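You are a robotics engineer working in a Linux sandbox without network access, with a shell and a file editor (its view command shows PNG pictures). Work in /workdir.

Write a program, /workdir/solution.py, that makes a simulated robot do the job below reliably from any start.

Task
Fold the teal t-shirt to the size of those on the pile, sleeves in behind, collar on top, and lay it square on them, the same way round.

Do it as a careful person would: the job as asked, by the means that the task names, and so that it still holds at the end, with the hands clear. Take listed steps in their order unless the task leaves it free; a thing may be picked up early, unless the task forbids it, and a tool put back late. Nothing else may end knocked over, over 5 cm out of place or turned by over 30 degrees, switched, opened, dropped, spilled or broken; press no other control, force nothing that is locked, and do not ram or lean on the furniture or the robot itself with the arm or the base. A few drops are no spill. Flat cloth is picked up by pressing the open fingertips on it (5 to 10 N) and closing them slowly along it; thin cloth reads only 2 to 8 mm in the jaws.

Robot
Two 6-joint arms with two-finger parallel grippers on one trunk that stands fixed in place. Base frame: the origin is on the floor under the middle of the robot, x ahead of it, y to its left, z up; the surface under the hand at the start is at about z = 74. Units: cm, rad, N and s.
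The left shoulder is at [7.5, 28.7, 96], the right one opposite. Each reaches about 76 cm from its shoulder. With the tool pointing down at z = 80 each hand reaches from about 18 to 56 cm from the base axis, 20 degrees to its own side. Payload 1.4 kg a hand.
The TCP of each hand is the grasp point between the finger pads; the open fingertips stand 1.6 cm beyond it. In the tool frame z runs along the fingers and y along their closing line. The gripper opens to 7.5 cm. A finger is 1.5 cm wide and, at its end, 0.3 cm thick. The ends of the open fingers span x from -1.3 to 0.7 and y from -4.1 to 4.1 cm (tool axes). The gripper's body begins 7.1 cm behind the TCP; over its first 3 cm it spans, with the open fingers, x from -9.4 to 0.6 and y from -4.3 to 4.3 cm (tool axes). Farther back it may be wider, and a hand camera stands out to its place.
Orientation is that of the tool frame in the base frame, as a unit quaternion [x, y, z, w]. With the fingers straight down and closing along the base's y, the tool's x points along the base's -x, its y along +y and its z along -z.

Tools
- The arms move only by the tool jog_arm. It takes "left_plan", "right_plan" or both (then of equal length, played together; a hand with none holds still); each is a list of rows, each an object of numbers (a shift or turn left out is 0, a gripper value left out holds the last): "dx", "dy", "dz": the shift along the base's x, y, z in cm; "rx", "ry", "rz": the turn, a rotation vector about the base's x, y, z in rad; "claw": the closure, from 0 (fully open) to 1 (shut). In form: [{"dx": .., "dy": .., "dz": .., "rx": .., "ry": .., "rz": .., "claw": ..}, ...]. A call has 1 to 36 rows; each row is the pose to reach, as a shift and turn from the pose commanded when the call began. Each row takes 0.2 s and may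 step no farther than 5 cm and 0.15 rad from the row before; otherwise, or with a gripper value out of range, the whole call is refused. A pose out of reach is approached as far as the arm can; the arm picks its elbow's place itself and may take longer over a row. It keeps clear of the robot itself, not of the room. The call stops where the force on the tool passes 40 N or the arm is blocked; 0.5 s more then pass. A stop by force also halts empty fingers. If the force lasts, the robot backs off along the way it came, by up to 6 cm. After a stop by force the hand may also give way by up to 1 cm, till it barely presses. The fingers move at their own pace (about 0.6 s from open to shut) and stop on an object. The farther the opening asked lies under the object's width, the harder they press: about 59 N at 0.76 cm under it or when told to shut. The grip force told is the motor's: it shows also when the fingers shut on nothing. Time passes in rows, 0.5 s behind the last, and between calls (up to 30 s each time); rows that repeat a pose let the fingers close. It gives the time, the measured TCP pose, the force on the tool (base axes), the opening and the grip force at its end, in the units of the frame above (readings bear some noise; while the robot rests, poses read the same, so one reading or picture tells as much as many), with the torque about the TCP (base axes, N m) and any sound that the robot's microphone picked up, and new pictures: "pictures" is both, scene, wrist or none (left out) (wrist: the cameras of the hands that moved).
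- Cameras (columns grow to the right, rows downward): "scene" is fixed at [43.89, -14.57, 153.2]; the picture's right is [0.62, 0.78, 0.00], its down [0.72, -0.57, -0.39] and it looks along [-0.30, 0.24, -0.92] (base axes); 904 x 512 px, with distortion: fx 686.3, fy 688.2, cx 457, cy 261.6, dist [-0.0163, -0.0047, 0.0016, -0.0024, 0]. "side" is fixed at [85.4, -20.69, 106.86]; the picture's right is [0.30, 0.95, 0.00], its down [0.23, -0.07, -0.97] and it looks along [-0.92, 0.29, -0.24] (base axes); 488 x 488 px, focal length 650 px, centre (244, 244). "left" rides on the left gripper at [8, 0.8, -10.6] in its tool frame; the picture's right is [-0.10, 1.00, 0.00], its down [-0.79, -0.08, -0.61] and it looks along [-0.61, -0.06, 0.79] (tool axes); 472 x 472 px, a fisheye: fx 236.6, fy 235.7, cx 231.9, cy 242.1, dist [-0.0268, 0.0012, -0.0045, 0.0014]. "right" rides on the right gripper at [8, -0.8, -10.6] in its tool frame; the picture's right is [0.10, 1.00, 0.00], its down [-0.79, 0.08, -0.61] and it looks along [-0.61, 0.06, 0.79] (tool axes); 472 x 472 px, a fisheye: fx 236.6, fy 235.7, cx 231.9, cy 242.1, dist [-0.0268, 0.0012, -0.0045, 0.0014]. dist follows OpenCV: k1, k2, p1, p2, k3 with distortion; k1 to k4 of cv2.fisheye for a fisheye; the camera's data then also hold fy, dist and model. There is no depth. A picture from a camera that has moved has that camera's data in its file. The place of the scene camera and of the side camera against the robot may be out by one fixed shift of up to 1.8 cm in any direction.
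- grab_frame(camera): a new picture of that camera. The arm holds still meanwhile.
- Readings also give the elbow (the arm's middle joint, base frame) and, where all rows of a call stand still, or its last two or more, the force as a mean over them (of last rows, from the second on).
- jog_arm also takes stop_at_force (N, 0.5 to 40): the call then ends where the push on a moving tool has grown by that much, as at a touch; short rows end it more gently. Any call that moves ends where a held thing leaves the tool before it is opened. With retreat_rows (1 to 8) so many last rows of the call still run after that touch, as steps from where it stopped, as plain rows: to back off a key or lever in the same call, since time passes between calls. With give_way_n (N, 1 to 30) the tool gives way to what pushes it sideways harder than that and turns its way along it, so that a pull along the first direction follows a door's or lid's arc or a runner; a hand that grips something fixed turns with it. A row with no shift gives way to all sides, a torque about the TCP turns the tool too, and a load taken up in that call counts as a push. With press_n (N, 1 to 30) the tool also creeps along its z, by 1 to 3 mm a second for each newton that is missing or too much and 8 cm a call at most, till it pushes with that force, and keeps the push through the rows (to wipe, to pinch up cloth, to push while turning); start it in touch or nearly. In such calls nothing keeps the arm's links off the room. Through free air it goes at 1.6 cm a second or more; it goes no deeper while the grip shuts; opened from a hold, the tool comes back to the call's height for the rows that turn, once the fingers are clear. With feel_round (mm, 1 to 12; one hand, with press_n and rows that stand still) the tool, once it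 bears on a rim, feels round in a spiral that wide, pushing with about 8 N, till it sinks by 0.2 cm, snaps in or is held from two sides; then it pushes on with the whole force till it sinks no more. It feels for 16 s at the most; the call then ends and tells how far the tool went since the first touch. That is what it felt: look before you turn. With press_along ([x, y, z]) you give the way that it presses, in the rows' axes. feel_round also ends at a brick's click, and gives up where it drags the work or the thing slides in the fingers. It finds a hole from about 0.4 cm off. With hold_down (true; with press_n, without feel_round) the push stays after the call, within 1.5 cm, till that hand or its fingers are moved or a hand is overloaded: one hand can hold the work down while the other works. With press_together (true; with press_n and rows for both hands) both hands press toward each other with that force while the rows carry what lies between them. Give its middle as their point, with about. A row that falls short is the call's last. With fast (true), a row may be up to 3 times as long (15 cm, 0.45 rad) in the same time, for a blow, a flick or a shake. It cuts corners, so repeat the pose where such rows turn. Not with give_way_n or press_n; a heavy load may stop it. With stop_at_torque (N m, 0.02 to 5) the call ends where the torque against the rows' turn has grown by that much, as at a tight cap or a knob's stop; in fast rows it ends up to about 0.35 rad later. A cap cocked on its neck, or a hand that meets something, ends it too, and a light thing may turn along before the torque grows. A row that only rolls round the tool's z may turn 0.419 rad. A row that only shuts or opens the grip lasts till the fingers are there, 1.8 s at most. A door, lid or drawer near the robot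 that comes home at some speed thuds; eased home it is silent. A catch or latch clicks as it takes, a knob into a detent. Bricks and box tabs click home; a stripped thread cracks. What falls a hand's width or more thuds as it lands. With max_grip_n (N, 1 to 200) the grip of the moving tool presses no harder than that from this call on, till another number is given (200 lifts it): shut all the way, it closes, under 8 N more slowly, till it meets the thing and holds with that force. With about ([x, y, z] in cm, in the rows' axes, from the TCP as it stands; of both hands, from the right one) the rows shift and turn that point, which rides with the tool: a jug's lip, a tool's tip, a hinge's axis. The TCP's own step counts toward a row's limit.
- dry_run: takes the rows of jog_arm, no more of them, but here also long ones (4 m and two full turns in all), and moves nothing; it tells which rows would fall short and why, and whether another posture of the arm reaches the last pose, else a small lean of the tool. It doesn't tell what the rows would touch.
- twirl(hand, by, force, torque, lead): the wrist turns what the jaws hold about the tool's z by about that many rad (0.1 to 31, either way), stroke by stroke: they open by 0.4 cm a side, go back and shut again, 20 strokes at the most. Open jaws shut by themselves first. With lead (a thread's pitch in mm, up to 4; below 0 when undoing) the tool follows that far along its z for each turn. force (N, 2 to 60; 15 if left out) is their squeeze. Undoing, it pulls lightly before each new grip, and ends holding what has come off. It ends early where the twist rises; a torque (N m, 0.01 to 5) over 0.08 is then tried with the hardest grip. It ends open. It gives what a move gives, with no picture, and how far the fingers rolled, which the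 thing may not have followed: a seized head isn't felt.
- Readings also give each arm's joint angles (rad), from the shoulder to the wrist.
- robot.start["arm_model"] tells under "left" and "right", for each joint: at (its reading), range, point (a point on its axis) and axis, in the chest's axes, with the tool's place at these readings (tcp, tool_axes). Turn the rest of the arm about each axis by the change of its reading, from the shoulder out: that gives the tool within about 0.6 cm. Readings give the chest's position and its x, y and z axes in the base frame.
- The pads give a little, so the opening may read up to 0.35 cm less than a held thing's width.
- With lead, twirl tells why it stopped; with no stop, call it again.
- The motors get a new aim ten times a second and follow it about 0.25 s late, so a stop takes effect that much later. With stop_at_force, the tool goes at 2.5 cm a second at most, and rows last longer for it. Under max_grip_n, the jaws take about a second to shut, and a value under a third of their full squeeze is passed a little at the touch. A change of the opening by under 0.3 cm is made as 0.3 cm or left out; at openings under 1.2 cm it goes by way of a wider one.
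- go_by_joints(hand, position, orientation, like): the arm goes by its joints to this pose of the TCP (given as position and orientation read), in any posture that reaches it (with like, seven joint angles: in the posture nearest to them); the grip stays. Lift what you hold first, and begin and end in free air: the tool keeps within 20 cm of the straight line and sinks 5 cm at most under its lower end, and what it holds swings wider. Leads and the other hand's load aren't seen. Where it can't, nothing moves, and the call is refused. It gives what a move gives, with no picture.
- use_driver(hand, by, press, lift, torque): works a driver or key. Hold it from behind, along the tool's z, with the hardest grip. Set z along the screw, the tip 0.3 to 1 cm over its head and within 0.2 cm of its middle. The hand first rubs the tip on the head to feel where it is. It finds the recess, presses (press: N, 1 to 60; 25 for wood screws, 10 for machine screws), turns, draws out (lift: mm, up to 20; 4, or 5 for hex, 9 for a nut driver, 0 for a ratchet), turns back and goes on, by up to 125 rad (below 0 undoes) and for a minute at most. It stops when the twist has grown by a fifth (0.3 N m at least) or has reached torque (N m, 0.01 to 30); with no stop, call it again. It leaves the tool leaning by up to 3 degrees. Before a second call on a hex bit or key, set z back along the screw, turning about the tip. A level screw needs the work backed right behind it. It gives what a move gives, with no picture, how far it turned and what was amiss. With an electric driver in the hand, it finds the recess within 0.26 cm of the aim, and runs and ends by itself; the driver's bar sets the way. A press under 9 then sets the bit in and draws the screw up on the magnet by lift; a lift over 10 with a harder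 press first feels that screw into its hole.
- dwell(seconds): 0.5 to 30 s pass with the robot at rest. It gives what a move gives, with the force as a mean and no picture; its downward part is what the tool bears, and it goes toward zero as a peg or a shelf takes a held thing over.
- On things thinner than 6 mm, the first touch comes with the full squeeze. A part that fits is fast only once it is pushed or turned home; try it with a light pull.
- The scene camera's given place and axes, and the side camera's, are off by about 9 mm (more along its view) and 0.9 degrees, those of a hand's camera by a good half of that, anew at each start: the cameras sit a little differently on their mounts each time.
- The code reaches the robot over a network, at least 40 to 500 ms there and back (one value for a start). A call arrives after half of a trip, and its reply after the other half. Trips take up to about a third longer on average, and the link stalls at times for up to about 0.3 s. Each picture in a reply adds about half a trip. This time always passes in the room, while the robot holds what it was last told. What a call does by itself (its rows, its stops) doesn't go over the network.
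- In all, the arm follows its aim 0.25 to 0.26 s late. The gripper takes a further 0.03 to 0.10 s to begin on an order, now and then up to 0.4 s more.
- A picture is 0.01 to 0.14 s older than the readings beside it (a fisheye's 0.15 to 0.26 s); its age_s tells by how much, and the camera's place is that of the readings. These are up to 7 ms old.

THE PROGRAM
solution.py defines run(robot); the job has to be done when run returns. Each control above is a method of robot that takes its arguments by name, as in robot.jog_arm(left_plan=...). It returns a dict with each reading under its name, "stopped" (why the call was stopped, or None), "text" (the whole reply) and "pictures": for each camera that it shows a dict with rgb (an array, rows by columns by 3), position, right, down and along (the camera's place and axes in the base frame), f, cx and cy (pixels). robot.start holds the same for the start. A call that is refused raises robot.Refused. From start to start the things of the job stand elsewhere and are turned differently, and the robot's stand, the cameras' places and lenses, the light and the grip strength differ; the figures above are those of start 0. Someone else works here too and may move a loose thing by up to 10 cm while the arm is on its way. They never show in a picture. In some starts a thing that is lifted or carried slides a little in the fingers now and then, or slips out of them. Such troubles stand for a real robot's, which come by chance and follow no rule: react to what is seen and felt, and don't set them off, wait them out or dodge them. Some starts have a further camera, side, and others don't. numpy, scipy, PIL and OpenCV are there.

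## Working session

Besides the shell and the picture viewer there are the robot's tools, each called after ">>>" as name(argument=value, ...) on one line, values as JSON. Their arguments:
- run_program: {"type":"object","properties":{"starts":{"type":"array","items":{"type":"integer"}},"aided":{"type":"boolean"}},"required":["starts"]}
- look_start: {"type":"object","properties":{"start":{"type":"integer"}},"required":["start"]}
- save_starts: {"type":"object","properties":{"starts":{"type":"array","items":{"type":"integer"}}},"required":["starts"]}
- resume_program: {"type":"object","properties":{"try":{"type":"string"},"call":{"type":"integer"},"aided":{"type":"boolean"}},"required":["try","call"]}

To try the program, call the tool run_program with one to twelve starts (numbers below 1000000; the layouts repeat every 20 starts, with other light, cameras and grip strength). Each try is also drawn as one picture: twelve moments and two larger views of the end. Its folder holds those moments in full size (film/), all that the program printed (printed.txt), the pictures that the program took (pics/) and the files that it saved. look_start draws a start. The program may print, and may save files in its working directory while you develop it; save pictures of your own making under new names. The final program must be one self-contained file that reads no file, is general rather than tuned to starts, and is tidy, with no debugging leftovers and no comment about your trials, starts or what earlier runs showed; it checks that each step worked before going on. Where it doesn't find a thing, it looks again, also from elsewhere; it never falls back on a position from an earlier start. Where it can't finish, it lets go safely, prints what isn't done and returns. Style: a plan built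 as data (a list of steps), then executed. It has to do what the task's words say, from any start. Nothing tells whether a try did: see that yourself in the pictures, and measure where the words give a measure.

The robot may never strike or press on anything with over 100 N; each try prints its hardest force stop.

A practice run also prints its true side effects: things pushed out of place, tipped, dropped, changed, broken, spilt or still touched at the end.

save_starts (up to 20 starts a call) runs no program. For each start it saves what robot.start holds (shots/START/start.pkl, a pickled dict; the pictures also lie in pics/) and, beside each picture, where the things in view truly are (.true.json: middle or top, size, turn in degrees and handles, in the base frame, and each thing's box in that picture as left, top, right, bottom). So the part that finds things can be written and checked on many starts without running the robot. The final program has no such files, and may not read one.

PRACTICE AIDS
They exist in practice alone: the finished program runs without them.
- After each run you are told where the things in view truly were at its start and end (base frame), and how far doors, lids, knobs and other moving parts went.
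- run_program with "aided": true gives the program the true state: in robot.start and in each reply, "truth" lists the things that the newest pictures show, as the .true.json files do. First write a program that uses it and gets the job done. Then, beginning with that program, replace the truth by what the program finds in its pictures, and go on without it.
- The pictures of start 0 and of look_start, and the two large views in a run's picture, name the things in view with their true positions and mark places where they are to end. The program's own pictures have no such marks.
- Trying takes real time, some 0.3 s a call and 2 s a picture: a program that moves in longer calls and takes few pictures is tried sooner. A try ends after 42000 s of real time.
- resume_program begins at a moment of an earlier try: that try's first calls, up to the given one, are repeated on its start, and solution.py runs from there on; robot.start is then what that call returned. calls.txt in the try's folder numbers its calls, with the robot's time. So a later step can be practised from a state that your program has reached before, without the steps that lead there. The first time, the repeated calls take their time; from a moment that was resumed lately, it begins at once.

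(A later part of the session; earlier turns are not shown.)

```bash
cd /workdir; head -c 29000 src/e_job.py
```

```text
# ------------------------------------------------------------------ the job

UP = np.array([0, 0, 1.0])
PILE_TOP = TABLE + 4.2
PRESS = 7.0                 # N on the fingertips while they pinch
DESCENT = [(2.5, 0), (1.5, 0), (0.8, 0), (0.3, 0), (-0.2, 0), (-0.2, 0.33), (-0.2, 0.67), (-0.2, 1)]
LEFT_PARKED = Goal(np.array([33.0, 36, 93]), pointing(-30, 5), OPEN)
SHIRT_VIEWS = [Goal(np.array([30.0, -3, 101]), pointing(5, 22), OPEN),
               Goal(np.array([36.0, -7, 99]), pointing(22, 22), OPEN),
               Goal(np.array([36.0, -14, 99]), pointing(0, 22), OPEN)]
FOLDED_VIEWS = [Goal(np.array([32.0, -1, 99]), pointing(5, 13), OPEN),
                Goal(np.array([28.0, -8, 101]), pointing(0, 10), OPEN)] + SHIRT_VIEWS
PILE_VIEWS = [Goal(np.array([34.0, -37, 99]), pointing(0, 15), OPEN),
              Goal(np.array([38.0, -30, 100]), pointing(-10, 22), OPEN),
              Goal(np.array([30.0, -44, 100]), pointing(0, 14), OPEN),
              Goal(np.array([30.0, -22, 100]), pointing(0, 14), OPEN)]


class Moved(Trouble):
    """The thing is no longer where it was seen."""


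def above(frame):
    """A station from which to look down on a folded shirt."""
    return Goal(at(np.clip(frame.origin - [5, 0], [28, -46], [40, -10]), 100), pointing(0, 14), OPEN)


def glide(start, end, part):
    """A frame on the arc from one frame to the other."""
    turn, chord = end.angle - start.angle, end.origin - start.origin
    way = np.linalg.norm(chord) * toward(bearing(chord) + (part - 1) * turn / 2)
    return Frame(start.origin + part * way, start.angle + part * turn)


def arch(start, end, rise, count=8):
    """Goals from one place over to the other, as high as the cloth in the hand allows."""
    return [between(start, end, part).moved(UP * rise * (1 - abs(2 * part - 1) ** V["arch"]))
            for part in np.arange(1, count + 1) / count]


def brush(goal, way):
    """Goals that open the fingers and brush the held end over, along the way."""
    return [goal.moved(at(far * way, high), opening=V["open"])
            for far, high in ((0.5, 0), (1.2, 0), (2.0, 0.2), (V["brush"], 0.8), (2.5, 9))]


class Job:
    def __init__(self, robot):
        self.hands = Hands(robot)
        for name in HANDS:
            if name in robot.start["pictures"]:
                self.hands[name].view(robot.start["pictures"][name])
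        self.shirt = self.pile = self.size = self.room = self.seen = None

    # -------------------------------------------------------------- looking

    def survey(self, find, height, stations):
        """Look from one station after another till the whole thing is in sight."""
        colours, seen = np.zeros(MAP_XY.shape[:2] + (3,), np.uint8), np.zeros(MAP_XY.shape[:2], bool)
        for station in stations:
            self.hands.move({"left": [LEFT_PARKED], "right": [station]}, step=4.5, wait=1)
            new, sight = self.hands.view("right").from_above(height)
            colours, seen = np.where(seen[..., None], colours, new), seen | sight
            found = find(colours, seen)
            if found and found.hidden < 0.01:
                break
        if not found or found.hidden > 0.1:
            raise Trouble("it is not in sight")
        self.seen = colours, seen
        return found

    def look_at_shirt(self, height, stations=SHIRT_VIEWS):
        self.shirt = self.survey(find_shirt, height, stations)

    def look_at_pile(self, guess=None):
        """The pile's frame runs from its middle toward the collar."""
        guess = guess or self.pile
        outline = self.survey(find_pile, PILE_TOP - 1.2, [above(guess)] * bool(guess) + PILE_VIEWS if guess else PILE_VIEWS)
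        self.pile, *size = outline.box(bearing(outline.centre - print_on(outline, self.seen[0])))
        self.size = np.array(size) + [1.2, 0.8]
        note("pile", pile=self.pile, size=self.size)

    # -------------------------------------------------------------- handling cloth

    def pinch(self, grips, height):
        """Pinch the cloth at these goals, after a look from close by. Gives how far each hand was off."""
        self.hands.move({name: [goal.moved(6 * UP)] for name, goal in grips.items()}, step=4.5, wait=1)
        slips = {}
        for name, goal in grips.items():
            slips[name], doubt = slip_of(self.hands.view(name), self.shirt, goal.tip, height)
            note("slip", name=name, slip=slips[name], doubt=doubt, goal=goal)
            if doubt > 0.55:
                raise Moved("the shirt has moved")
        grips = {name: goal.moved(-slips[name] * [1, 1, 0]) for name, goal in grips.items()}
        self.hands.move({name: [goal.moved(z * UP, push=part * PRESS) for z, part in DESCENT]
                         for name, goal in grips.items()}, step=2.0)
        for _ in range(4):
            sunk = {name: self.hands[name].goal.tip[2] - self.hands[name].truly(self.hands[name].joints)[0][2]
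                    for name in grips}
            note("sunk", sunk=sunk)
            if max(sunk.values()) < 0.2:
                break
            self.hands.move({name: [self.hands[name].goal.moved(-UP * (depth + 0.2) * (depth >= 0.2))]
                             for name, depth in sunk.items()})
        self.hands.move({name: [self.hands[name].goal._replace(opening=0.0)] for name in grips}, wait=1)
        widths = {name: self.hands[name].opening for name in grips}
        note("held", widths=widths)
        if min(widths.values()) < 0.07:
            raise Trouble("the fingers shut on nothing")
        return {name: self.hands[name].goal._replace(push=0.0) for name in grips}

    def let_go(self, ways):
        self.hands.move({name: brush(self.hands[name].goal, way) for name, way in ways.items()}, step=3.0)

    def first_possible(self, plan, choices, pinching=True):
        """The paths of the first choice that the arms can follow. Each begins with the goal of a pinch."""
        for choice in choices:
            try:
                paths = plan(*choice)
            except OutOfReach as trouble:
                note("unreachable", choice=choice, why=str(trouble))
                continue
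            if self.hands.can_do({name: [path[0].moved(6 * UP), path[0]._replace(push=PRESS)] + path[1:] if pinching else path
                                  for name, path in paths.items()}):
                note("chosen", choice=choice)
                return paths
        raise OutOfReach("the arms would be in each other's way")

    # -------------------------------------------------------------- the steps

    def find_things(self):
        self.look_at_pile()
        self.look_at_shirt(TABLE + 1)
        self.room = free_depth(*self.seen, self.shirt)
        self.hands.view("left")

    def lay_out(self):
        """Lift the shirt by its near shoulder and hem corner; lay it flat, with the near side folded in."""
        first, second = max(self.shirt.hull_sides(), key=lambda side: np.linalg.norm(side[1] - side[0]))
        on_fold = np.abs(Frame(first, bearing(second - first)).local(self.shirt.points)[:, 1]) < 0.8
        fold = fit_line(self.shirt.points[on_fold], 90)
        local = fold.local(self.shirt.points)
        hem = fold.point(*corner(local[local[:, 0] > local[:, 0].max() - 8], 1, 1) - [2.3, 0.6])
        shoulder = fold.point(local[:, 0].min() + 1.3, 2.3)
        held = self.pinch({"left": self.hands["left"].upright(at(hem, TABLE + 0.2), fold.angle - 185, 4.5),
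                           "right": self.hands["right"].upright(at(shoulder, TABLE + 0.2), fold.angle + 2, 5.0)},
                          TABLE + 1)

        near = float(np.clip(min(25.5, self.room[1] - 33.5), max(24.5, self.room[0] + 2.5), 32))
        pile_side = max(self.pile.point(s * self.size[0] / 2, -self.size[1] / 2)[1] for s in (-1, 1))
        right = float(np.clip(pile_side + 5, V["y"], -11))
        note("place", near=near, right=right, room=self.room)

        def path(name, y, yaw, points):
            return [held[name].moved(7 * UP)] + [Goal(np.array([near + x, y, TABLE + z]), pointing(yaw, lean, 0), 0.0)
                                                 for x, z, lean in points]
        a, h, land = V["hem"]
        left = path("left", right + 39.5, -90, [(20, 24, 25), (V["out"], 39.5, 50), (V["out"], 39.5, 50), (V["out"] - V["back"], 31, 40), (8, 16.5, 10),
                                                (a, h, 0), ((a + land) / 2 + 0.5, h - 1.5, 0), (land, 1.8, 0)])
        right = path("right", right, 90, [(20, 23, 25), (V["out"], 38.5, 50), (V["out"], 38.5, 50), (V["out"] - V["back"], 28, 40), (8, 11.5, 10),
                                          (V["sh"][0], 3, 0), (V["sh"][0] * 0.3 + V["sh"][1] * 0.7, 2, 0), (V["sh"][1], 1.6, 0)])
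        self.hands.move({"left": left[:4], "right": right[:4]}, step=4.5)
        self.hands.move({"left": left[4:], "right": right[4:]})
        self.let_go({"left": toward(0), "right": V["sh"][2] * toward(180)})
        self.look_at_shirt(TABLE + 0.5)

    def body_frame(self):
        """A frame from the middle of the collar toward the hem, and the outline in it."""
        local = Frame(self.shirt.centre, 90).local(self.shirt.points)
        s, t = corner(local[local[:, 0] > local[:, 0].max() - 12], 1, 1)
        side = (local[:, 0] > s - 19) & (local[:, 0] < s - 2) & (local[:, 1] > t - 5)
        far_side = fit_line(self.shirt.points[side], 90)
        frame = collar_frame(self.shirt, Frame(far_side.point(0, -17), far_side.angle))
        return frame, frame.local(self.shirt.points)

    def fold_far_side(self):
        """Fold the far side and its sleeve in."""
        frame, local = self.body_frame()
        hem = corner(local[local[:, 0] > local[:, 0].max() - 12], 1, 1)
        cuff = corner(local[local[:, 0] < 24], -0.2, 1)
        note("flat", frame=frame, hem=hem, cuff=cuff)
        spots = {"left": hem - V["fhem"], "right": cuff + V["cuff"]}
        spots["right"][1] -= np.clip(frame.point(*spots["right"])[0] + 3.5 - self.room[1], 0, 6)
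        held = self.pinch({
            "left": self.hands["left"].upright(at(frame.point(*spots["left"]), TABLE + 0.2), frame.angle - 180, V["fopen"]),
            "right": self.hands["right"].upright(at(frame.point(*spots["right"]), TABLE + 0.2), frame.angle - 18, V["fopen"])},
            TABLE + 0.5)
        paths = {}
        for name, yaw, edge in (("left", frame.angle - 180, V["edges"][0]), ("right", frame.angle, V["edges"][1])):
            s, t = spots[name]
            span = t - V["grab"] - edge
            end = Goal(at(frame.point(s, edge - span + V["loss"]), TABLE + V["fz"]), pointing(yaw, V["farlean"], frame.angle - 90), 0.0)
            paths[name] = arch(held[name], end, 0.8 * span)
        self.hands.move(paths, step=3.0)
        self.let_go({name: toward(frame.angle + 90) for name in HANDS})
        self.look_at_shirt(TABLE + 0.8, FOLDED_VIEWS)

    def strip_frame(self):
        """As body_frame, once both sides are folded in."""
        local = Frame(self.shirt.centre, 90).local(self.shirt.points)
        middle = np.abs(local[:, 0]) < 16
        angle = np.mean([fit_line(self.shirt.points[middle & (side * local[:, 1] > 0)], 90).angle for side in (1, -1)])
        frame = collar_frame(self.shirt, Frame(self.shirt.centre, angle))
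        return frame, frame.local(self.shirt.points)

    def fold_in_half(self):
        frame, local = self.strip_frame()

        def sides(s):
            band = local[np.abs(local[:, 0] - s) < 2.5, 1]
            return np.median(band[band > 0]), np.median(band[band < 0])
        end = local[:, 0].max()
        hem = {side: np.median(local[(local[:, 0] > end - 5) & (np.abs(local[:, 1] - 5 * side) < 1.5), 0]) for side in (1, -1)}
        note("strip", frame=frame, hem=hem, widths=[sides(s) for s in (7, 15, 23, 31, end - 5)])
        shift = np.mean(sides(8)) - np.mean(sides(end - 5))
        turn = frame.angle - 90

        def plan(*hands):
            paths = {}
            for name, t, side, (first, last, inset, inward) in zip(HANDS, sides(end - 5), (1, -1), hands):
                grip = Goal(at(frame.point(hem[side] - inset, t - side * inward), TABLE + 0.3),
                            pointing(first[0] + turn, first[1], first[2] + turn), V["hopen"])
                land = Goal(at(frame.point(V["lands"] + inset, t + shift + V["hshift"] - side * (inward - 0.3)), TABLE + V["hz"]),
                            pointing(last[0] + turn, last[1], last[2] + turn), 0.0)
                paths[name] = ([grip] + arch(grip, land, V["rise"] * (end - V["lands"]) / 2, 10)
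                               + brush(land, toward(frame.angle + 180)))
            return paths
        paths = self.first_possible(plan, [(L1, R1), (L1, R5), (L4, R5), (L4, R6), (L3, R3)])
        held = self.pinch({name: path[0] for name, path in paths.items()}, TABLE + 0.8)
        self.hands.move({name: [goal.moved((held[name].tip - path[0].tip) * [1, 1, 0]) for goal in path[1:]]
                         for name, path in paths.items()})
        self.look_at_shirt(TABLE + 1.5, FOLDED_VIEWS)

    def unhandiness(self, middle):
        """By how many cm a pile with this middle lies too far, too near or too close to the shirt to lay it there."""
        length, width = self.size
        corners = np.array([middle.point(s * length / 2, t * width / 2) for s in (-1, 1) for t in (-1, 1)])
        base = self.hands["left"].points[0, :2]
        hang, land = middle.point(length / 2 + V["beyond"], 2 - width / 2), middle.point(-length / 2, 2 - width / 2)
        gap = (-middle.local(self.shirt.points[::4])[:, 1]).min() - width / 2
        return (max(np.linalg.norm(hang - base) - V["reach"], 0) + 0.5 * max(np.linalg.norm(land - base) - 59, 0)
                + 0.7 * max(max(26, self.room[0] + 1) - corners[:, 0].min(), 0) + 2 * max(2 - gap, 0))

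    def bring_pile_near(self):
        """The left hand cannot reach across to most places of the pile: slide the pile toward it."""
        self.look_at_pile()
        self.home = self.pile
        for _ in range(3):
            ends = [(far + 0.2 * abs(turn) + 0.1 * abs(drift),
                     Frame(self.pile.origin + far * toward(self.pile.angle + turn / 2 + 90 + drift), self.pile.angle + turn))
                    for far in range(2, 28) for drift in range(-20, 21, 5) for turn in range(-40, 61, 4)
                    if abs(9.5 * np.tan(np.radians(drift)) + 90 * np.radians(turn) / far) < 9]
            end = min(ends, key=lambda end: end[0] + 8 * self.unhandiness(end[1]))[1]
            note("handy", now=self.pile, bad=self.unhandiness(self.pile), end=end, then=self.unhandiness(end))
            if self.unhandiness(self.pile) < self.unhandiness(end) + 1.2:
                break
            self.slide_pile(end)
            self.look_at_pile(end)

    def slide_pile(self, end):
        """Push the pile by the lowest shirt's side, with both fingers of the right hand, till its middle is there."""
        arm, start, turn = self.hands["right"], self.pile, end.angle - self.pile.angle
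        along, across = Frame(start.origin, start.angle + turn / 2).local(end.origin)
        side, half = -np.sign(across), self.size[1] / 2
        s = np.clip(side * (half * along / across + 90 * np.radians(turn) / abs(across)), -6.2, 6.2)

        def plan(flip, lean):
            def goal(part, gap, z):
                frame = glide(start, end, part)
                tip, out = at(frame.point(s, side * (half + 0.6 + gap)), TABLE + z), frame.angle - 90 * side
                if lean:
                    return arm.reachable(Goal(tip, pointing(out + flip, lean, out + 180), OPEN))
                tool = arm.leaning(tip, out + flip).tool
                opening = 2 / max(abs(tool[2, 1]), 2 / OPEN)
                return Goal(tip + UP * abs(tool[2, 1]) * opening / 2, tool, opening)
            return {"right": [goal(0, 3, 10), goal(0, 3, 1)] + [goal(part, 0, 1) for part in np.linspace(0, 1, 5)]
                    + [goal(1, 2.5, 1.2), goal(1, 3, 11)]}
        path = self.first_possible(plan, [(0, 25), (0, 15), (180, 35), (0, 6), (0, 0), (180, 0)], False)["right"]
        self.hands.move({"right": path[:2]}, step=4)
        self.hands.move({"right": path[2:]}, step=V["pstep"])

    def put_pile_back(self):
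        for _ in range(2):
            start = self.pile
            note("back", now=start, home=self.home)
            if abs(start.local(self.home.origin)[1]) < 2:
                break
            before = self.shirt.box(start.angle)[0]
            self.slide_pile(self.home)
            self.pile = self.home
            self.look_at_packet()
            after = self.shirt.box(self.home.angle)[0]
            self.pile = Frame(after.point(*before.local(start.origin)), start.angle + after.angle - before.angle)

    def turn_over(self):
        """Lift the folded shirt by both ends of its fold, and lay it face up on the pile."""
        box, length, width = self.shirt.box(-90)
        note("packet", box=box, length=length, width=width)
        half, hang = width / 2 - V["inward"], length + 0.5 - V["deep"]
        start = Frame(box.point(V["deep"] - length / 2, 0), box.angle + 180)
        place = Frame(self.pile.point(-self.size[0] / 2, 0), self.pile.angle)
        top, out = PILE_TOP + hang, self.size[0] + V["beyond"]
        lifted, hung = start.point(-0.8 * hang, 0), place.point(out, 0)
        stages = [(start.point(-0.08 * hang, 0), TABLE + 7, 0), (start.point(-0.4 * hang, 0), TABLE + 0.78 * hang, 0),
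                  (lifted, TABLE + hang + 2, 0)]
        stages += [(lifted + part * (hung - lifted), top + 2.5, part) for part in (0.15, 0.45, 0.75, 1)]
        stages += [(place.point(s, 0), z, 1) for s, z in (
            (out, top - 1.5), (out - 8, top - 6.5), (0.4 * hang, PILE_TOP + 0.38 * hang),
            (V["stop"] + 3, PILE_TOP + V["tz"] + 1.5), (V["stop"], PILE_TOP + V["tz"]))]

        def plan(*hands):
            paths = {}
            for name, t, (grip, last, leans) in zip(HANDS, (-half, half), hands):
                arm, tip, turn = self.hands[name], at(start.point(0, t), TABLE + 0.5), start.angle - 90
                path = [arm.upright(tip, grip[0] + turn, V["wide"]) if len(grip) == 1 else
                        arm.reachable(Goal(tip, pointing(grip[0] + turn, grip[1], grip[2] + turn), V["wide"]))]
                for (middle, z, part), lean in zip(stages, np.interp(range(12), [2, 6, 8, 11], leans)):
                    angle = start.angle + part * (place.angle - start.angle)
                    yaw = (1 - part) * (grip[0] + turn) + part * (last + place.angle)
                    path.append(arm.leaning(at(Frame(middle, angle).point(0, t), z), yaw, int(lean), 85))
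                paths[name] = path + brush(path[-1], V["tbrush"] * toward(place.angle + 180))
            return paths
        paths = self.first_possible(plan, [(left, right) for left in V["lefts"] for right in V["rights"]])
        self.pinch({name: path[0] for name, path in paths.items()}, TABLE + 1.5)
        for first, last in ((1, 8), (8, 11), (11, 13), (13, 99)):
            self.hands.move({name: path[first:last] for name, path in paths.items()}, step=V["tstep"] if first < 11 else 3)
        self.look_at_packet()

    def z_fold(self):
        frame, local = self.strip_frame()
        band = local[np.abs(local[:, 0] - 6) < 2.5, 1]
        sides = np.median(band[band < 0]) + V["inward"], np.median(band[band > 0]) - V["inward"]
        half, hang = (sides[1] - sides[0]) / 2, local[:, 0].max() - 4.5
        start = Frame(frame.point(1.3 + V["deep"], np.mean(sides)), frame.angle)
        place = Frame(self.pile.point(-self.size[0] / 2, 0), self.pile.angle)
        top = PILE_TOP + hang
        lifted, hung = start.point(0.3 * hang, 0), place.point(24, 0)
        stages = [(start.point(1, 0), TABLE + 8, 0), (start.point(0.2 * hang, 0), TABLE + 0.6 * hang, 0), (lifted, TABLE + hang + 2, 0)]
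        stages += [(lifted + part * (hung - lifted), top + 2.5, part) for part in (0.15, 0.45, 0.75, 1)]
        stages += [(place.point(s, 0), PILE_TOP + z, 1) for s, z in (
            (24, hang), (14, hang - 6), (-1.5, 20), (6, 18), (14, 12), (18.5, 5), (20.5, 3))]

        def plan(*hands):
            paths = {}
            for name, t, (grip, last, leans) in zip(HANDS, (-half, half), hands):
                arm, tip, turn = self.hands[name], at(start.point(0, t), TABLE + 0.3), start.angle - 90
                path = [arm.upright(tip, grip[0] + turn, V["wide"]) if len(grip) == 1 else
                        arm.reachable(Goal(tip, pointing(grip[0] + turn, grip[1], grip[2] + turn), V["wide"]))]
                for (middle, z, part), lean in zip(stages, np.interp(range(14), [2, 6, 8, 11], leans)):
                    angle = start.angle + part * (place.angle - start.angle)
                    yaw = (1 - part) * (grip[0] + turn) + part * (last + place.angle)
                    path.append(arm.leaning(at(Frame(middle, angle).point(0, t), z), yaw, int(lean), 85))
                paths[name] = path + brush(path[-1], toward(place.angle))
            return paths
        paths = self.first_possible(plan, [(left, right) for left in V["lefts"] for right in V["rights"]])
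        self.pinch({name: path[0] for name, path in paths.items()}, TABLE + 0.8)
        for first, last in ((1, 4), (4, 8), (8, 11), (11, 15), (15, 99)):
            self.hands.move({name: path[first:last] for name, path in paths.items()}, step=V["tstep"] if first < 11 else 3)
        self.look_at_packet()

    def look_at_packet(self):
        self.look_at_shirt(PILE_TOP + 0.8, [above(self.pile)] + PILE_VIEWS)


def run(robot):
    job = Job(robot)
    for step in ["find_things", "lay_out", "fold_far_side"] + V["steps"] + ["put_pile_back"]:
        getattr(job, step)()
```

```bash
cd /workdir; cat dev/variants.py dev/harness.py dev/build.sh
```

```text
L1 = ((-25, 0, -25), (0, 32, -80), 1.0, 2.0)
L3 = ((-90, 30, -109), (-90, 36, -105), 0.8, 1.0)
L4 = ((-45, 12, -45), (-15, 32, -80), 1.5, 1.8)
R1 = ((58, 28, 55), (0, 30, 95), 1.3, 1.0)
R5 = ((70, 30, 62), (0, 30, 95), 1.3, 1.0)
R6 = ((80, 33, 68), (-15, 30, 95), 1.3, 1.0)
R3 = ((82, 33, 68), (82, 38, 70), 0.8, 1.0)
LA = ((45, 10, -45), -50, (20, 40, 40, 20))
LA2 = ((55, 14, -45), -50, (25, 40, 40, 0))
LB = ((-50, 22, -50), -95, (25, 40, 40, 30))
LB2 = ((-60, 24, -60), -85, (25, 40, 40, 0))
LC = ((80, -15, 80), -35, (25, 40, 40, 0))
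LD = ((-135, 0, 0), -120, (25, 40, 40, 30))
LE = ((-90, 20, -90), -110, (25, 40, 40, 30))
RA = ((45,), -50, (0, 40, 30, 10))
RA0 = ((45,), -65, (0, 30, 20, 0))
RB = ((15,), -75, (0, 40, 30, 15))
RC = ((-10,), -90, (0, 40, 30, 15))
RD = ((80,), -30, (0, 40, 30, 0))
ZL = ((-55, 18, -55), -75, (25, 40, 30, 0))
ZL2 = ((-75, 22, -75), -85, (25, 40, 30, 0))
ZR = ((35,), -50, (0, 30, 0, 0))
ZR2 = ((60,), -40, (0, 30, 0, 0))
T = ["fold_in_half", "bring_pile_near", "turn_over"]
Z = ["bring_pile_near", "z_fold"]
V = dict(arch=1.5, open=3.5, brush=3.5, y=-14.5, hem=(-2.2, 5.8, 3.7), sh=(2, 1, 0.7), out=28, back=2,
         cuff=(1.0, -1.0), grab=1.5, loss=1.3, farlean=25, edges=(9.8, 9.6), fopen=4.5, fhem=(2.0, 0.6), fz=2.2,
         hopen=4.5, lands=8, hz=3.5, hshift=-0.5, rise=0.7, steps=T, reach=68.5, pstep=2.0,
         lefts=(LA, LA2, LB, LE), rights=(RA, RA0, RD), deep=1.5, inward=1.8, wide=4.5, beyond=4.5, stop=1.0, tz=3.0, tbrush=1, tstep=4.0,
         film=('turn_over', 'z_fold'))
ZV = dict(steps=Z, lefts=(ZL, ZL2), rights=(ZR, ZR2), reach=66, beyond=1, deep=1.5, inward=1.8)
VARIANTS = [dict(),
            dict(lefts=(LB, LB2, LA, LE)),
            dict(lefts=(LD, LB, LA, LE), rights=(RB, RA, RA0, RD), deep=1.0, inward=1.2),
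            dict(lefts=(LC, LA2, LB, LE), rights=(RD, RA, RA0), deep=1.2, inward=2.0),
            dict(lefts=(LE, LB, LA2), rights=(RD, RA, RA0), deep=1.0, inward=2.5),
            dict(rights=(RC, RB, RA, RA0), deep=0.8, inward=1.5, wide=4.0),
            dict(rights=(RB, RA, RA0), deep=0.8, inward=2.5, stop=0),
            dict(deep=2.2, inward=2.2, wide=5.5, stop=0, tz=4),
            dict(stop=0, tz=2.0, beyond=3),
            dict(lefts=(LB, LB2, LA, LE), rights=(RB, RA, RA0), stop=0.5, tz=5, tbrush=0.5),
            ZV, dict(ZV, inward=3.5, deep=2)]

# ---- development harness
import os, pickle, time, traceback, sys
LOG = []
def _short(v):
    if isinstance(v, np.ndarray): return np.round(v, 2).tolist()
    if isinstance(v, (float, np.floating)): return round(float(v), 2)
    if isinstance(v, Goal): return _short(v.tip)
    if isinstance(v, dict): return {k: _short(x) for k, x in v.items()}
    if isinstance(v, (tuple, list)): return [_short(x) for x in v]
    return v
def _plain(v):
    if isinstance(v, dict): return {k: _plain(x) for k, x in v.items()}
    if isinstance(v, (tuple, list)): return [_plain(x) for x in v]
    return v
def _stack():
    f, names = sys._getframe(), []
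    while f:
        if f.f_code.co_filename == _stack.__code__.co_filename and f.f_code.co_name[0] not in '_<' and f.f_code.co_name not in ('run', 'note', 'call'): names.append(f.f_code.co_name)
        f = f.f_back
    return '/'.join(names[::-1])
def note(tag, **data):
    LOG.append(dict(kind='note', tag=tag, where=_stack(), **_plain(data)))
    open('log.txt', 'a').write(f"  # {tag} {_short(data)}\n")
def spy(job):
    if job.hands['left'].goal.tip[1] > 20:
        p = job.pile.point(11, 0)
        job.hands.move({'left': [Goal(np.array([min(p[0], 36), max(p[1] + 42, -4), 95]), pointing(-80, 20), OPEN)]}, step=4.5)
    job.hands.robot.grab_frame(camera='left')
class Recorder:
    def __init__(s, robot): s.r, s.start, s.Refused, s.t0, s.n, s.truth = robot, robot.start, robot.Refused, time.time(), 0, None
    def __getattr__(s, name):
        def call(**kw):
            where = _stack()
            if name == 'jog_arm' and any(w in where for w in V.get('film', ())) and 'survey' not in where and 'pinch' not in where: kw = dict(kw, pictures='both')
            rep = getattr(s.r, name)(**kw); s.n += 1; s.truth = rep.get('truth', s.truth)
            LOG.append(dict(kind=name, n=s.n, where=where, args=kw, reply=rep))
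            o = f"{s.n} {name} {where} t={rep.get('time_s')} real={time.time()-s.t0:.0f} stop={rep.get('stopped')}"
            if name == 'jog_arm':
                for h in HANDS:
                    if h + '_plan' in kw: o += f" | {h[0]} n={len(kw[h+'_plan'])} p={rep[h+'_position']} F={rep[h+'_wrist_force']} w={rep[h+'_grip_width']} g={rep[h+'_grasp_force']}"
            open('log.txt', 'a').write(o + '\n')
            return rep
        return call
_move, _view, _run = Hands.move, Arm.view, run
def _move2(self, paths, *a, **k):
    _move(self, paths, *a, **k)
    note('miss', **{h: self[h].truly(self[h].joints)[0] - self[h].goal.tip for h in paths})
def _view2(self, picture):
    v = _view(self, picture)
    LOG.append(dict(kind='view', where=_stack(), name=self.name, errors=self.errors.copy(), data={k: x for k, x in v.__dict__.items() if k not in ('edges', 'lengths')}))
    return v
Hands.move, Arm.view = _move2, _view2
def run(robot):
    number = int(os.getcwd().split('start')[-1].split('_')[0])
    V.update(VARIANTS[(number // 20) % len(VARIANTS)])
    note('variant', **V)
    try:
        _run(Recorder(robot))
    except Exception:
        print(traceback.format_exc().splitlines()[-1][-150:]); open('log.txt', 'a').write(traceback.format_exc())
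    finally:
        pickle.dump(LOG, open('log.pkl', 'wb'))
cd /workdir; cat src/[a-e]_*.py dev/variants.py dev/harness.py > solution.py; python -c "import solution"
```

```bash
cd /workdir; cat dev/fake.py dev/final.py dev/seq.py dev/maps.py dev/lg.sh dev/notes.py; ls runs | tail -30; ls runs/015_start1889 runs/015_start1889/film
```

```text
# kinematic stand-in: canned flat shapes, no physics; only to catch coding errors
import sys,pickle,os,copy; sys.path.insert(0,'/workdir'); import numpy as np, cv2
import solution as S
from scipy.spatial.transform import Rotation
num=int(sys.argv[1]); start=pickle.load(open(f'/workdir/shots/4/start.pkl','rb'))
d=f'/tmp/fake_start{num}'; os.makedirs(d,exist_ok=True); os.chdir(d); open('log.txt','w')
def poly(P): return np.int32([[(x+20)*4,(y+100)*4] for x,y in P])
F=S.Frame(np.array([35.,-14]),90); PF=S.Frame(np.array([28.,-32]),10)
def fr(P,F=F): return [F.point(*p) for p in P]
STATES=[[(33.5,19),(42,18),(47,16.5),(44.5,5),(49,2),(51,7),(56.5,7),(52,-5),(44,-15),(36,-22),(32,-22),(30.5,-19)],
 fr([(-1.5,-5.2),(0,0),(-1.5,5.2),(2.1,13.4),(8,26),(15.5,21.5),(16,16.7),(41.1,16.5),(41.1,-9),(0.7,-9.3)]),
 fr([(-1.5,-5.2),(0,0),(-1.5,5.2),(0.7,9.4),(41.1,9),(41.1,-9),(0.7,-9.3)]),
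 fr([(-1.5,-5.2),(0,0),(-1.5,5.2),(0.7,9.4),(21.5,9),(21.5,-9),(0.7,-9.3)]),
 fr([(0,-9),(0,9),(21,9),(23,5),(22,0),(23,-5),(21,-9)],PF),
 fr([(0,-9),(0,9),(21,9),(23,5),(22,0),(23,-5),(21,-9)],S.Frame(PF.point(2,1),4)),
 fr([(0,-9),(0,9),(21,9),(23,5),(22,0),(23,-5),(21,-9)],PF)]
class Fake:
    class Refused(Exception): pass
    def __init__(s):
        s.start=copy.deepcopy(start); s.arms={h:S.Arm(h,start) for h in S.HANDS}; s.t=0; s.state=0
        s.cmd={h:(a.tcp,a.tool) for h,a in s.arms.items()}
        s.cam={h:start['pictures'][h] for h in S.HANDS}
        s.rel={h:((np.array(c['position'])-s.cmd[h][0])@s.cmd[h][1],np.array([c[n] for n in('right','down','along')])@s.cmd[h][1]) for h,c in s.cam.items()}
        s.start['pictures']={h:s.pic(h) for h in S.HANDS}
    def pic(s,h):
        a=s.arms[h]; c=dict(s.cam[h]); c['position']=a.tcp+a.tool@s.rel[h][0]; c['right'],c['down'],c['along']=s.rel[h][1]@a.tool.T
        m=np.zeros((800,600,3),np.uint8); m[:]=(120,70,30); m[160:640,160:480]=(200,180,150)
        cv2.fillPoly(m,[poly(fr([(0,-9),(0,9),(21.5,9),(21.5,-9)],PF))],(230,175,30)); cv2.circle(m,tuple(map(int,poly([PF.point(8,0)])[0])),15,(240,130,70),-1)
        cv2.fillPoly(m,[poly(STATES[min(s.state,6)])],(40,140,125))
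        v=S.View.__new__(S.View); v.focal=np.array([c['f'],c['fy']]); v.centre=np.array([c['cx'],c['cy']]); v.dist=np.array(c['dist']); v.axes=np.array([c['right'],c['down'],c['along']])
        r=v.rays(np.stack(np.meshgrid(np.arange(472.),np.arange(472.)),-1)); k=(75-c['position'][2])/np.minimum(r[...,2],-1e-3)
        c['rgb']=cv2.remap(m,np.float32((c['position'][0]+k*r[...,0]+20)*4),np.float32((c['position'][1]+k*r[...,1]+100)*4),1); return c
    def reply(s):
        r=dict(truth=[],time_s=round(s.t,1),stopped=None,text='',pictures={})
        for h,a in s.arms.items():
            r.update({h+'_position':a.tcp.round(2).tolist(),h+'_orientation':Rotation.from_matrix(a.tool).as_quat(),h+'_grip_width':a.opening,h+'_joint angles':np.insert(a.joints,2,0),h+'_wrist_force':[0,0,0],h+'_grasp_force':0})
        return r
    def grab_frame(s,camera): s.t+=0.3; r=s.reply(); r['pictures']={camera:s.pic(camera)} if camera in S.HANDS else {}; return r
    def dry_run(s,**kw): return dict(text='')
    def jog_arm(s,**kw):
        opened=False
        for h,a in s.arms.items():
            if h+'_plan' not in kw: continue
            assert 1<=len(kw[h+'_plan'])<=36
            p0,R0=s.cmd[h]; lp,lR=p0,R0
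            for row in kw[h+'_plan']:
                p=p0+[row['dx'],row['dy'],row['dz']]; R=S.turn_matrix([row['rx'],row['ry'],row['rz']])@R0
                assert np.linalg.norm(p-lp)<=5 and np.linalg.norm(S.turn_vector(R@lR.T))<=0.15; lp,lR=p,R
                q,miss,_=a.solve(S.Goal(p+S.TIP*R[:,2],R,0),a.joints)
                if miss>1.5: print('unreachable',h,p,miss)
                e=q-a.joints; a.joints=np.where(e>a.LAG_UP,q-a.LAG_UP,np.where(e<-a.LAG_DOWN,q+a.LAG_DOWN,a.joints))
                tip,tool=a.truly(a.joints)[:2]
                if tip[2]<74.2: a.joints=a.solve(S.Goal(S.at(tip,74.2),tool,0),a.joints)[0]
                w=max(0.3,7.5*(1-row['claw'])); opened|=a.opening<0.5 and w>0.5 and h=='right'; a.opening=w
            s.cmd[h]=(p,R); a.tcp,a.tool=a.forward(a.joints)[:2]; n=len(kw[h+'_plan'])
        s.state+=opened; s.t+=0.2*n+0.8
        return s.reply()
S.View.mount=lambda s:None
S.run(Fake()); print(open('log.txt').read()[-int(sys.argv[2]):])
exec(open('dev/load.py').read())
# final.py out run cols where: first packet view of that step for each start, over the pile
out,run,cols=sys.argv[1],sys.argv[2],int(sys.argv[3]); ims=[]; which=int(sys.argv[4]) if len(sys.argv)>4 else 0
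for d in sorted(glob.glob(f'runs/{run}_*'),key=lambda d:int(d.split('start')[-1])):
    if not os.path.exists(d+'/log.pkl'): continue
    L=load(d); I=[i for i,e in enumerate(L) if e['kind']=='view' and 'look_at_packet' in e['where']]
    if not I: continue
    i=I[which]; e=L[i]; trs=[x['reply'].get('truth') for x in L[:i] if 'reply' in x]; t=thing(trs[-1]); y=next(thing(tr,'yellow t') for tr in trs[::-1] if thing(tr,'yellow t'))
    c=np.round(y['centre'][:2]); B=[c[0]-19,c[0]+19,c[1]-17,c[1]+17,9]
    im=ortho(mkview(e),79.2,B); F=Frame(np.array(y['centre'][:2]),y['yaw']+90)
    line(im,B,[F.point(a*11.45,b*9.45) for a,b in((1,1),(1,-1),(-1,-1),(-1,1))])
    txt=''
    if t:
        for p in t['own_corners']+[t['neck']]: dot(im,B,p,r=2)
        line(im,B,t['corners'],(0,0,255)); txt=f" top {t['top_z']}"
    cv2.putText(im,d.split('start')[-1]+txt,(30,18),0,0.6,(255,0,0),2); ims.append(im)
sheet(ims,cols,out)
exec(open('dev/load.py').read())
# seq.py run_start from_call to_call cols H [cams]: raw pictures in order
L=load('runs/'+sys.argv[1]); a,b,cols,H=map(int,sys.argv[2:6]); cams=sys.argv[6].split(',') if len(sys.argv)>6 else ('scene','left','right'); ims=[]
for e in L:
    if 'n' in e and a<=e['n']<=b:
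        for c,p in (e['reply'].get('pictures') or {}).items():
            if c not in cams: continue
            im=np.ascontiguousarray(p['rgb'][...,::-1]); im=np.uint8((im/255.)**0.8*255)
            if c=='scene':
                m=tealness(cv2.blur(p['rgb'],(5,5)))>1.5; r,q=np.nonzero(m); h=min(im.shape[:2]); 
                x=int(np.clip((np.median(q) if len(q) else 0)-h/2,0,im.shape[1]-h)); im=im[:h,x:x+h]
            else: im=im[20:340,76:396]
            im=cv2.resize(im,(H,H),interpolation=cv2.INTER_AREA if H<im.shape[0] else cv2.INTER_CUBIC); cv2.putText(im,f"{e['n']} {c}",(3,14),0,0.5,(0,255,255),1); ims.append(im)
sheet(ims,cols,'view/s.jpg')
exec(open('dev/load.py').read())
# maps.py out run where cols [B,z] : last survey view of that step for each start
out,run,where,cols=sys.argv[1],sys.argv[2],sys.argv[3],int(sys.argv[4]); ims=[]
a=list(map(float,(sys.argv[5] if len(sys.argv)>5 else '20,64,-26,29,7,74.6').split(','))); B=a[:5]
for d in sorted(glob.glob(f'runs/{run}_*'),key=lambda d:int(d.split('start')[-1])):
    if not os.path.exists(d+'/log.pkl'): continue
    L=load(d); I=[i for i,e in enumerate(L) if e['kind']=='view' and where in e['where'] and 'survey' in e['where'] and 'look_at_pile' not in e['where']]
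    if not I: continue
    e=L[I[0]]; im=ortho(mkview(e),a[5],B); t=thing(L[I[0]-1]['reply'].get('truth'))
    if t:
        for p in t['own_corners']+[t['neck']]: dot(im,B,p,r=2)
    cv2.putText(im,d.split('start')[-1],(30,18),0,0.6,(255,0,0),2); ims.append(im)
sheet(ims,cols,out)
# lg.sh run_start tailcount
grep -v '^ *File\|^    \|^Trace\|variant' /workdir/runs/$1/log.txt | sed 's/real=[0-9]* //; s/stop=None//; s#/move/jog##; s/jog_arm //; s/grab_frame/GF/' | tail -$2 | cut -c1-${3:-260}
import sys,pickle,glob,re
for d in sys.argv[1:]:
    L=pickle.load(open(glob.glob(f'runs/{d}')[0]+'/log.pkl','rb')); print(d)
    for r in L:
        n=[l for l in r['text'].split('\n') if not re.match(r'(time_s|left_|right_|chest|left joints|right joints|taken)',l)]
        if n: print('  ',r['tag'],r.get('time_s'),' | '.join(n)[:330])
013_start1333
013_start1352
013_start1377
013_start1381
013_start1402
013_start1430
014_start1440
014_start1460
014_start1480
014_start1500
014_start1520
014_start1540
014_start1560
014_start1580
014_start1600
014_start1620
014_start1640
014_start1660
015_start1684
015_start1718
015_start1735
015_start1740
015_start1772
015_start1782
015_start1814
015_start1831
015_start1847
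015_start1863
015_start1889
015_start1916
runs/015_start1889:
calls.txt
film
film.png
log.pkl
log.txt
pics
printed.txt
solution.py

runs/015_start1889/film:
00_0s.png
01_11s.png
02_16s.png
03_31s.png
04_43s.png
05_57s.png
06_65s.png
07_79s.png
08_86s.png
09_93s.png
10_103s.png
11_111s.png
```

View /workdir/start0/pics/000_scene.png

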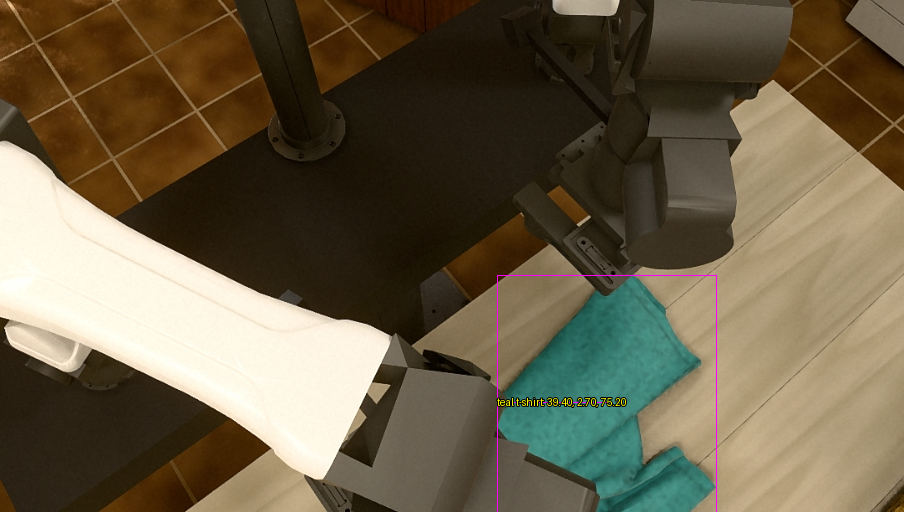

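```bash
cd /workdir; sh dev/lg.sh 015_start1889 60 200; cat dev/load.py
```

```text
  # miss {'left': [0.32, 0.09, 0.21], 'right': [0.04, -0.24, -0.28]}
26 GF bring_pile_near/look_at_pile/survey/view t=None 
  # pile {'pile': [[47.1, -35.77], 15.3], 'size': [22.88, 18.87]}
  # handy {'now': [[47.1, -35.77], 15.3], 'bad': 13.7, 'end': [[43.69, -27.44], 19.3], 'then': 0.23}
  # unreachable {'choice': [0, 25], 'why': 'the right hand cannot reach [ 52. -48.  84.]'}
  # unreachable {'choice': [0, 15], 'why': 'the right hand cannot reach [ 52. -48.  84.]'}
  # unreachable {'choice': [180, 35], 'why': 'the right hand cannot reach [ 52. -48.  84.]'}
  # unreachable {'choice': [0, 6], 'why': 'the right hand cannot reach [ 52. -48.  84.]'}
27 dry_run bring_pile_near/slide_pile/first_possible/can_do t=None 
  # dry {'text': 'every row is in reach'}
  # chosen {'choice': [0, 0]}
28 bring_pile_near/slide_pile t=57.4  | r n=16 p=[51.81, -47.92, 76.86] F=[-5.1, 3.0, 0.1] w=7.5 g=0.0
  # miss {'right': [-0.14, -0.03, -0.06]}
29 bring_pile_near/slide_pile t=61.6  | r n=17 p=[49.7, -39.59, 86.48] F=[0.4, 0.6, -0.7] w=7.5 g=0.0
  # miss {'right': [0.26, -0.38, -0.16]}
30 bring_pile_near/look_at_pile/survey t=64.8  | l n=12 p=[32.54, 36.07, 94.55] F=[-0.3, 0.2, 1.3] w=7.5 g=0.1 | r n=12 p=[38.39, -27.53, 101.69] F=[3.2, 0.0, 2.3] w=7.5 g=0.1
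  # miss {'left': [-0.33, -0.03, -0.06], 'right': [0.1, -0.13, 0.13]}
31 GF bring_pile_near/look_at_pile/survey/view t=None 
  # pile {'pile': [[44.58, -28.63], 23.15], 'size': [22.84, 19.08]}
  # handy {'now': [[44.58, -28.63], 23.15], 'bad': 1.62, 'end': [[43.26, -27.12], 19.15], 'then': 0.95}
32 dry_run z_fold/first_possible/can_do t=None 
  # dry {'text': 'every row is in reach'}
  # chosen {'choice': [[[-55, 18, -55], -75, [25, 40, 30, 0]], [[35], -50, [0, 30, 0, 0]]]}
33 z_fold/pinch t=69.5  | l n=13 p=[23.69, -12.81, 81.82] F=[-1.5, 4.3, -0.2] w=4.5 g=0.1 | r n=13 p=[41.73, -14.61, 81.87] F=[-3.8, -2.6, 0.5] w=4.5 g=0.1
  # miss {'left': [-0.71, 0.14, -0.02], 'right': [0.27, 0.08, -0.01]}
34 GF z_fold/pinch/view t=None 
  # slip {'name': 'left', 'slip': [-1.08, -0.73, 0.12], 'doubt': 0.0, 'goal': [24.61, -13.37, 74.3]}
35 GF z_fold/pinch/view t=None 
  # slip {'name': 'right', 'slip': [0.02, 0.32, 0.02], 'doubt': 0.0, 'goal': [41.47, -14.7, 74.3]}
36 z_fold/pinch t=72.9  | l n=9 p=[25.47, -12.38, 75.71] F=[-0.9, 0.7, 9.3] w=4.5 g=0.1 | r n=9 p=[41.69, -15.09, 75.75] F=[2.4, 0.6, 11.0] w=4.5 g=0.1
  # miss {'left': [0.06, -0.2, 0.09], 'right': [0.23, -0.06, 0.03]}
  # sunk {'sunk': {'left': -0.09, 'right': -0.03}}
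37 z_fold/pinch t=74.6  | l n=2 p=[26.05, -12.23, 75.78] F=[-0.2, 3.8, 6.5] w=0.35 g=51.1 | r n=2 p=[41.13, -14.47, 75.73] F=[-0.8, 1.0, 9.1] w=0.33 g=50.8
  # miss {'left': [0.7, -0.03, 0.18], 'right': [-0.38, 0.57, 0.03]}
  # held {'widths': {'left': 0.35, 'right': 0.33}}
38 z_fold t=78.6  | l n=15 p=[25.97, -0.49, 116.95] F=[-0.5, 2.4, -4.7] w=0.35 g=51.2 | r n=15 p=[40.34, -3.22, 117.0] F=[-1.5, -0.9, -2.1] w=0.33 g=50.8
  # miss {'left': [1.0, 0.16, 0.16], 'right': [-1.22, 0.35, 0.21]}
39 z_fold t=82.3  | l n=13 p=[51.36, -14.63, 119.81] F=[-1.2, -1.0, -1.4] w=0.35 g=51.5 | r n=13 p=[57.57, -30.02, 120.83] F=[-5.5, 2.5, -4.2] w=0.33 g=51.0
  # miss {'left': [-0.31, 0.2, -0.7], 'right': [-0.53, 1.52, -0.32]}
40 z_fold t=86.4  | l n=14 p=[29.22, -24.46, 99.41] F=[-1.9, 4.9, -2.6] w=0.35 g=51.0 | r n=14 p=[35.69, -40.74, 99.76] F=[-0.5, 1.7, 0.2] w=0.3 g=50.6
  # miss {'left': [0.41, 0.35, 0.17], 'right': [-0.37, 0.75, -0.09]}
41 z_fold t=89.7  | l n=11 p=[48.82, -16.67, 82.56] F=[-4.0, 4.1, -0.7] w=0.35 g=51.5 | r n=11 p=[55.07, -31.95, 83.37] F=[1.5, 1.0, -0.3] w=0.3 g=50.9
  # miss {'left': [-0.0, -0.27, 0.24], 'right': [-0.87, 0.92, 0.61]}
42 z_fold t=92.8  | l n=9 p=[51.18, -15.08, 90.16] F=[1.9, 0.0, -1.4] w=3.55 g=0.0 | r n=9 p=[58.35, -31.87, 91.98] F=[-4.0, 1.5, -2.4] w=3.5 g=0.1
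  # miss {'left': [-0.0, 0.33, -1.13], 'right': [0.21, -0.05, 0.19]}
43 z_fold/look_at_packet/look_at_shirt/survey t=96.9  | l n=15 p=[32.65, 35.87, 94.47] F=[-0.9, -0.6, -1.9] w=7.5 g=0.0 | r n=15 p=[39.0, -28.89, 101.87] F=[2.3, -1.2, 1.4] w=7.5 g=0.0
  # miss {'left': [-0.23, -0.18, -0.15], 'right': [-0.18, -0.27, 0.35]}
44 GF z_fold/look_at_packet/look_at_shirt/survey/view t=None 
  # back {'now': [[44.58, -28.63], 23.15], 'home': [[47.1, -35.77], 15.3]}
45 dry_run put_pile_back/slide_pile/first_possible/can_do t=None 
  # dry {'text': 'every row is in reach'}
  # chosen {'choice': [0, 25]}
46 put_pile_back/slide_pile t=102.6  | r n=21 p=[40.62, -15.41, 76.58] F=[-0.1, 0.2, 2.7] w=7.5 g=0.1
  # miss {'right': [0.04, -0.1, 0.16]}
47 put_pile_back/slide_pile t=106.0  | r n=13 p=[45.16, -22.05, 86.42] F=[0.9, -0.3, -1.5] w=7.5 g=0.1
  # miss {'right': [0.22, -0.04, -0.01]}
48 put_pile_back/look_at_packet/look_at_shirt/survey t=110.3  | l n=18 p=[33.36, 36.09, 94.68] F=[2.4, -0.7, 0.6] w=7.5 g=0.0 | r n=18 p=[39.57, -35.64, 101.47] F=[1.3, 0.5, -1.0] w=7.5 g=0.1
  # miss {'left': [0.47, 0.02, 0.07], 'right': [-0.04, 0.11, -0.13]}
49 GF put_pile_back/look_at_packet/look_at_shirt/survey/view t=None 
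  # back {'now': [[46.79, -36.4], 13.3], 'home': [[47.1, -35.77], 15.3]}
import sys,pickle,glob,time,os,json
sys.path.insert(0,'dev')
exec(''.join(open(f).read() for f in sorted(glob.glob('src/[a-e]_*.py'))))
np.set_printoptions(precision=1,suppress=True,linewidth=200)
def ortho(v,z,B):
    import geo
    cam=dict(rgb=v.rgb,position=v.place,right=v.axes[0],down=v.axes[1],along=v.axes[2],f=v.focal[0],fy=v.focal[1],cx=v.centre[0],cy=v.centre[1],dist=v.dist,model='fisheye')
    im=geo.ortho(cam,*B,z=z); im=np.clip((im/255.)**0.8*255*1.1,0,255).astype(np.uint8)
    return geo.grid(im,*B,step=10)
def dot(im,B,p,c=(0,255,255),r=3): cv2.circle(im,(int((B[3]-p[1])*B[4]),int((B[1]-p[0])*B[4])),r,c,-1)
def line(im,B,P,c=(255,0,0),closed=True): cv2.polylines(im,[np.int32([[(B[3]-p[1])*B[4],(B[1]-p[0])*B[4]] for p in P])],closed,c,1)
def sheet(ims,cols,out):
    ims=list(ims)
    while len(ims)%cols: ims.append(np.zeros_like(ims[0]))
    cv2.imwrite(out,np.vstack([np.hstack(ims[i:i+cols]) for i in range(0,len(ims),cols)]),[1,87])
def thing(truth,name='teal'):
    return next((t for t in truth or [] if name in t['name']),None)
import solution as _S
def load(d):
    return pickle.load(open(d+'/log.pkl','rb'))
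def mkview(e):
    v=View.__new__(View); v.__dict__.update(e['data']); return v
```

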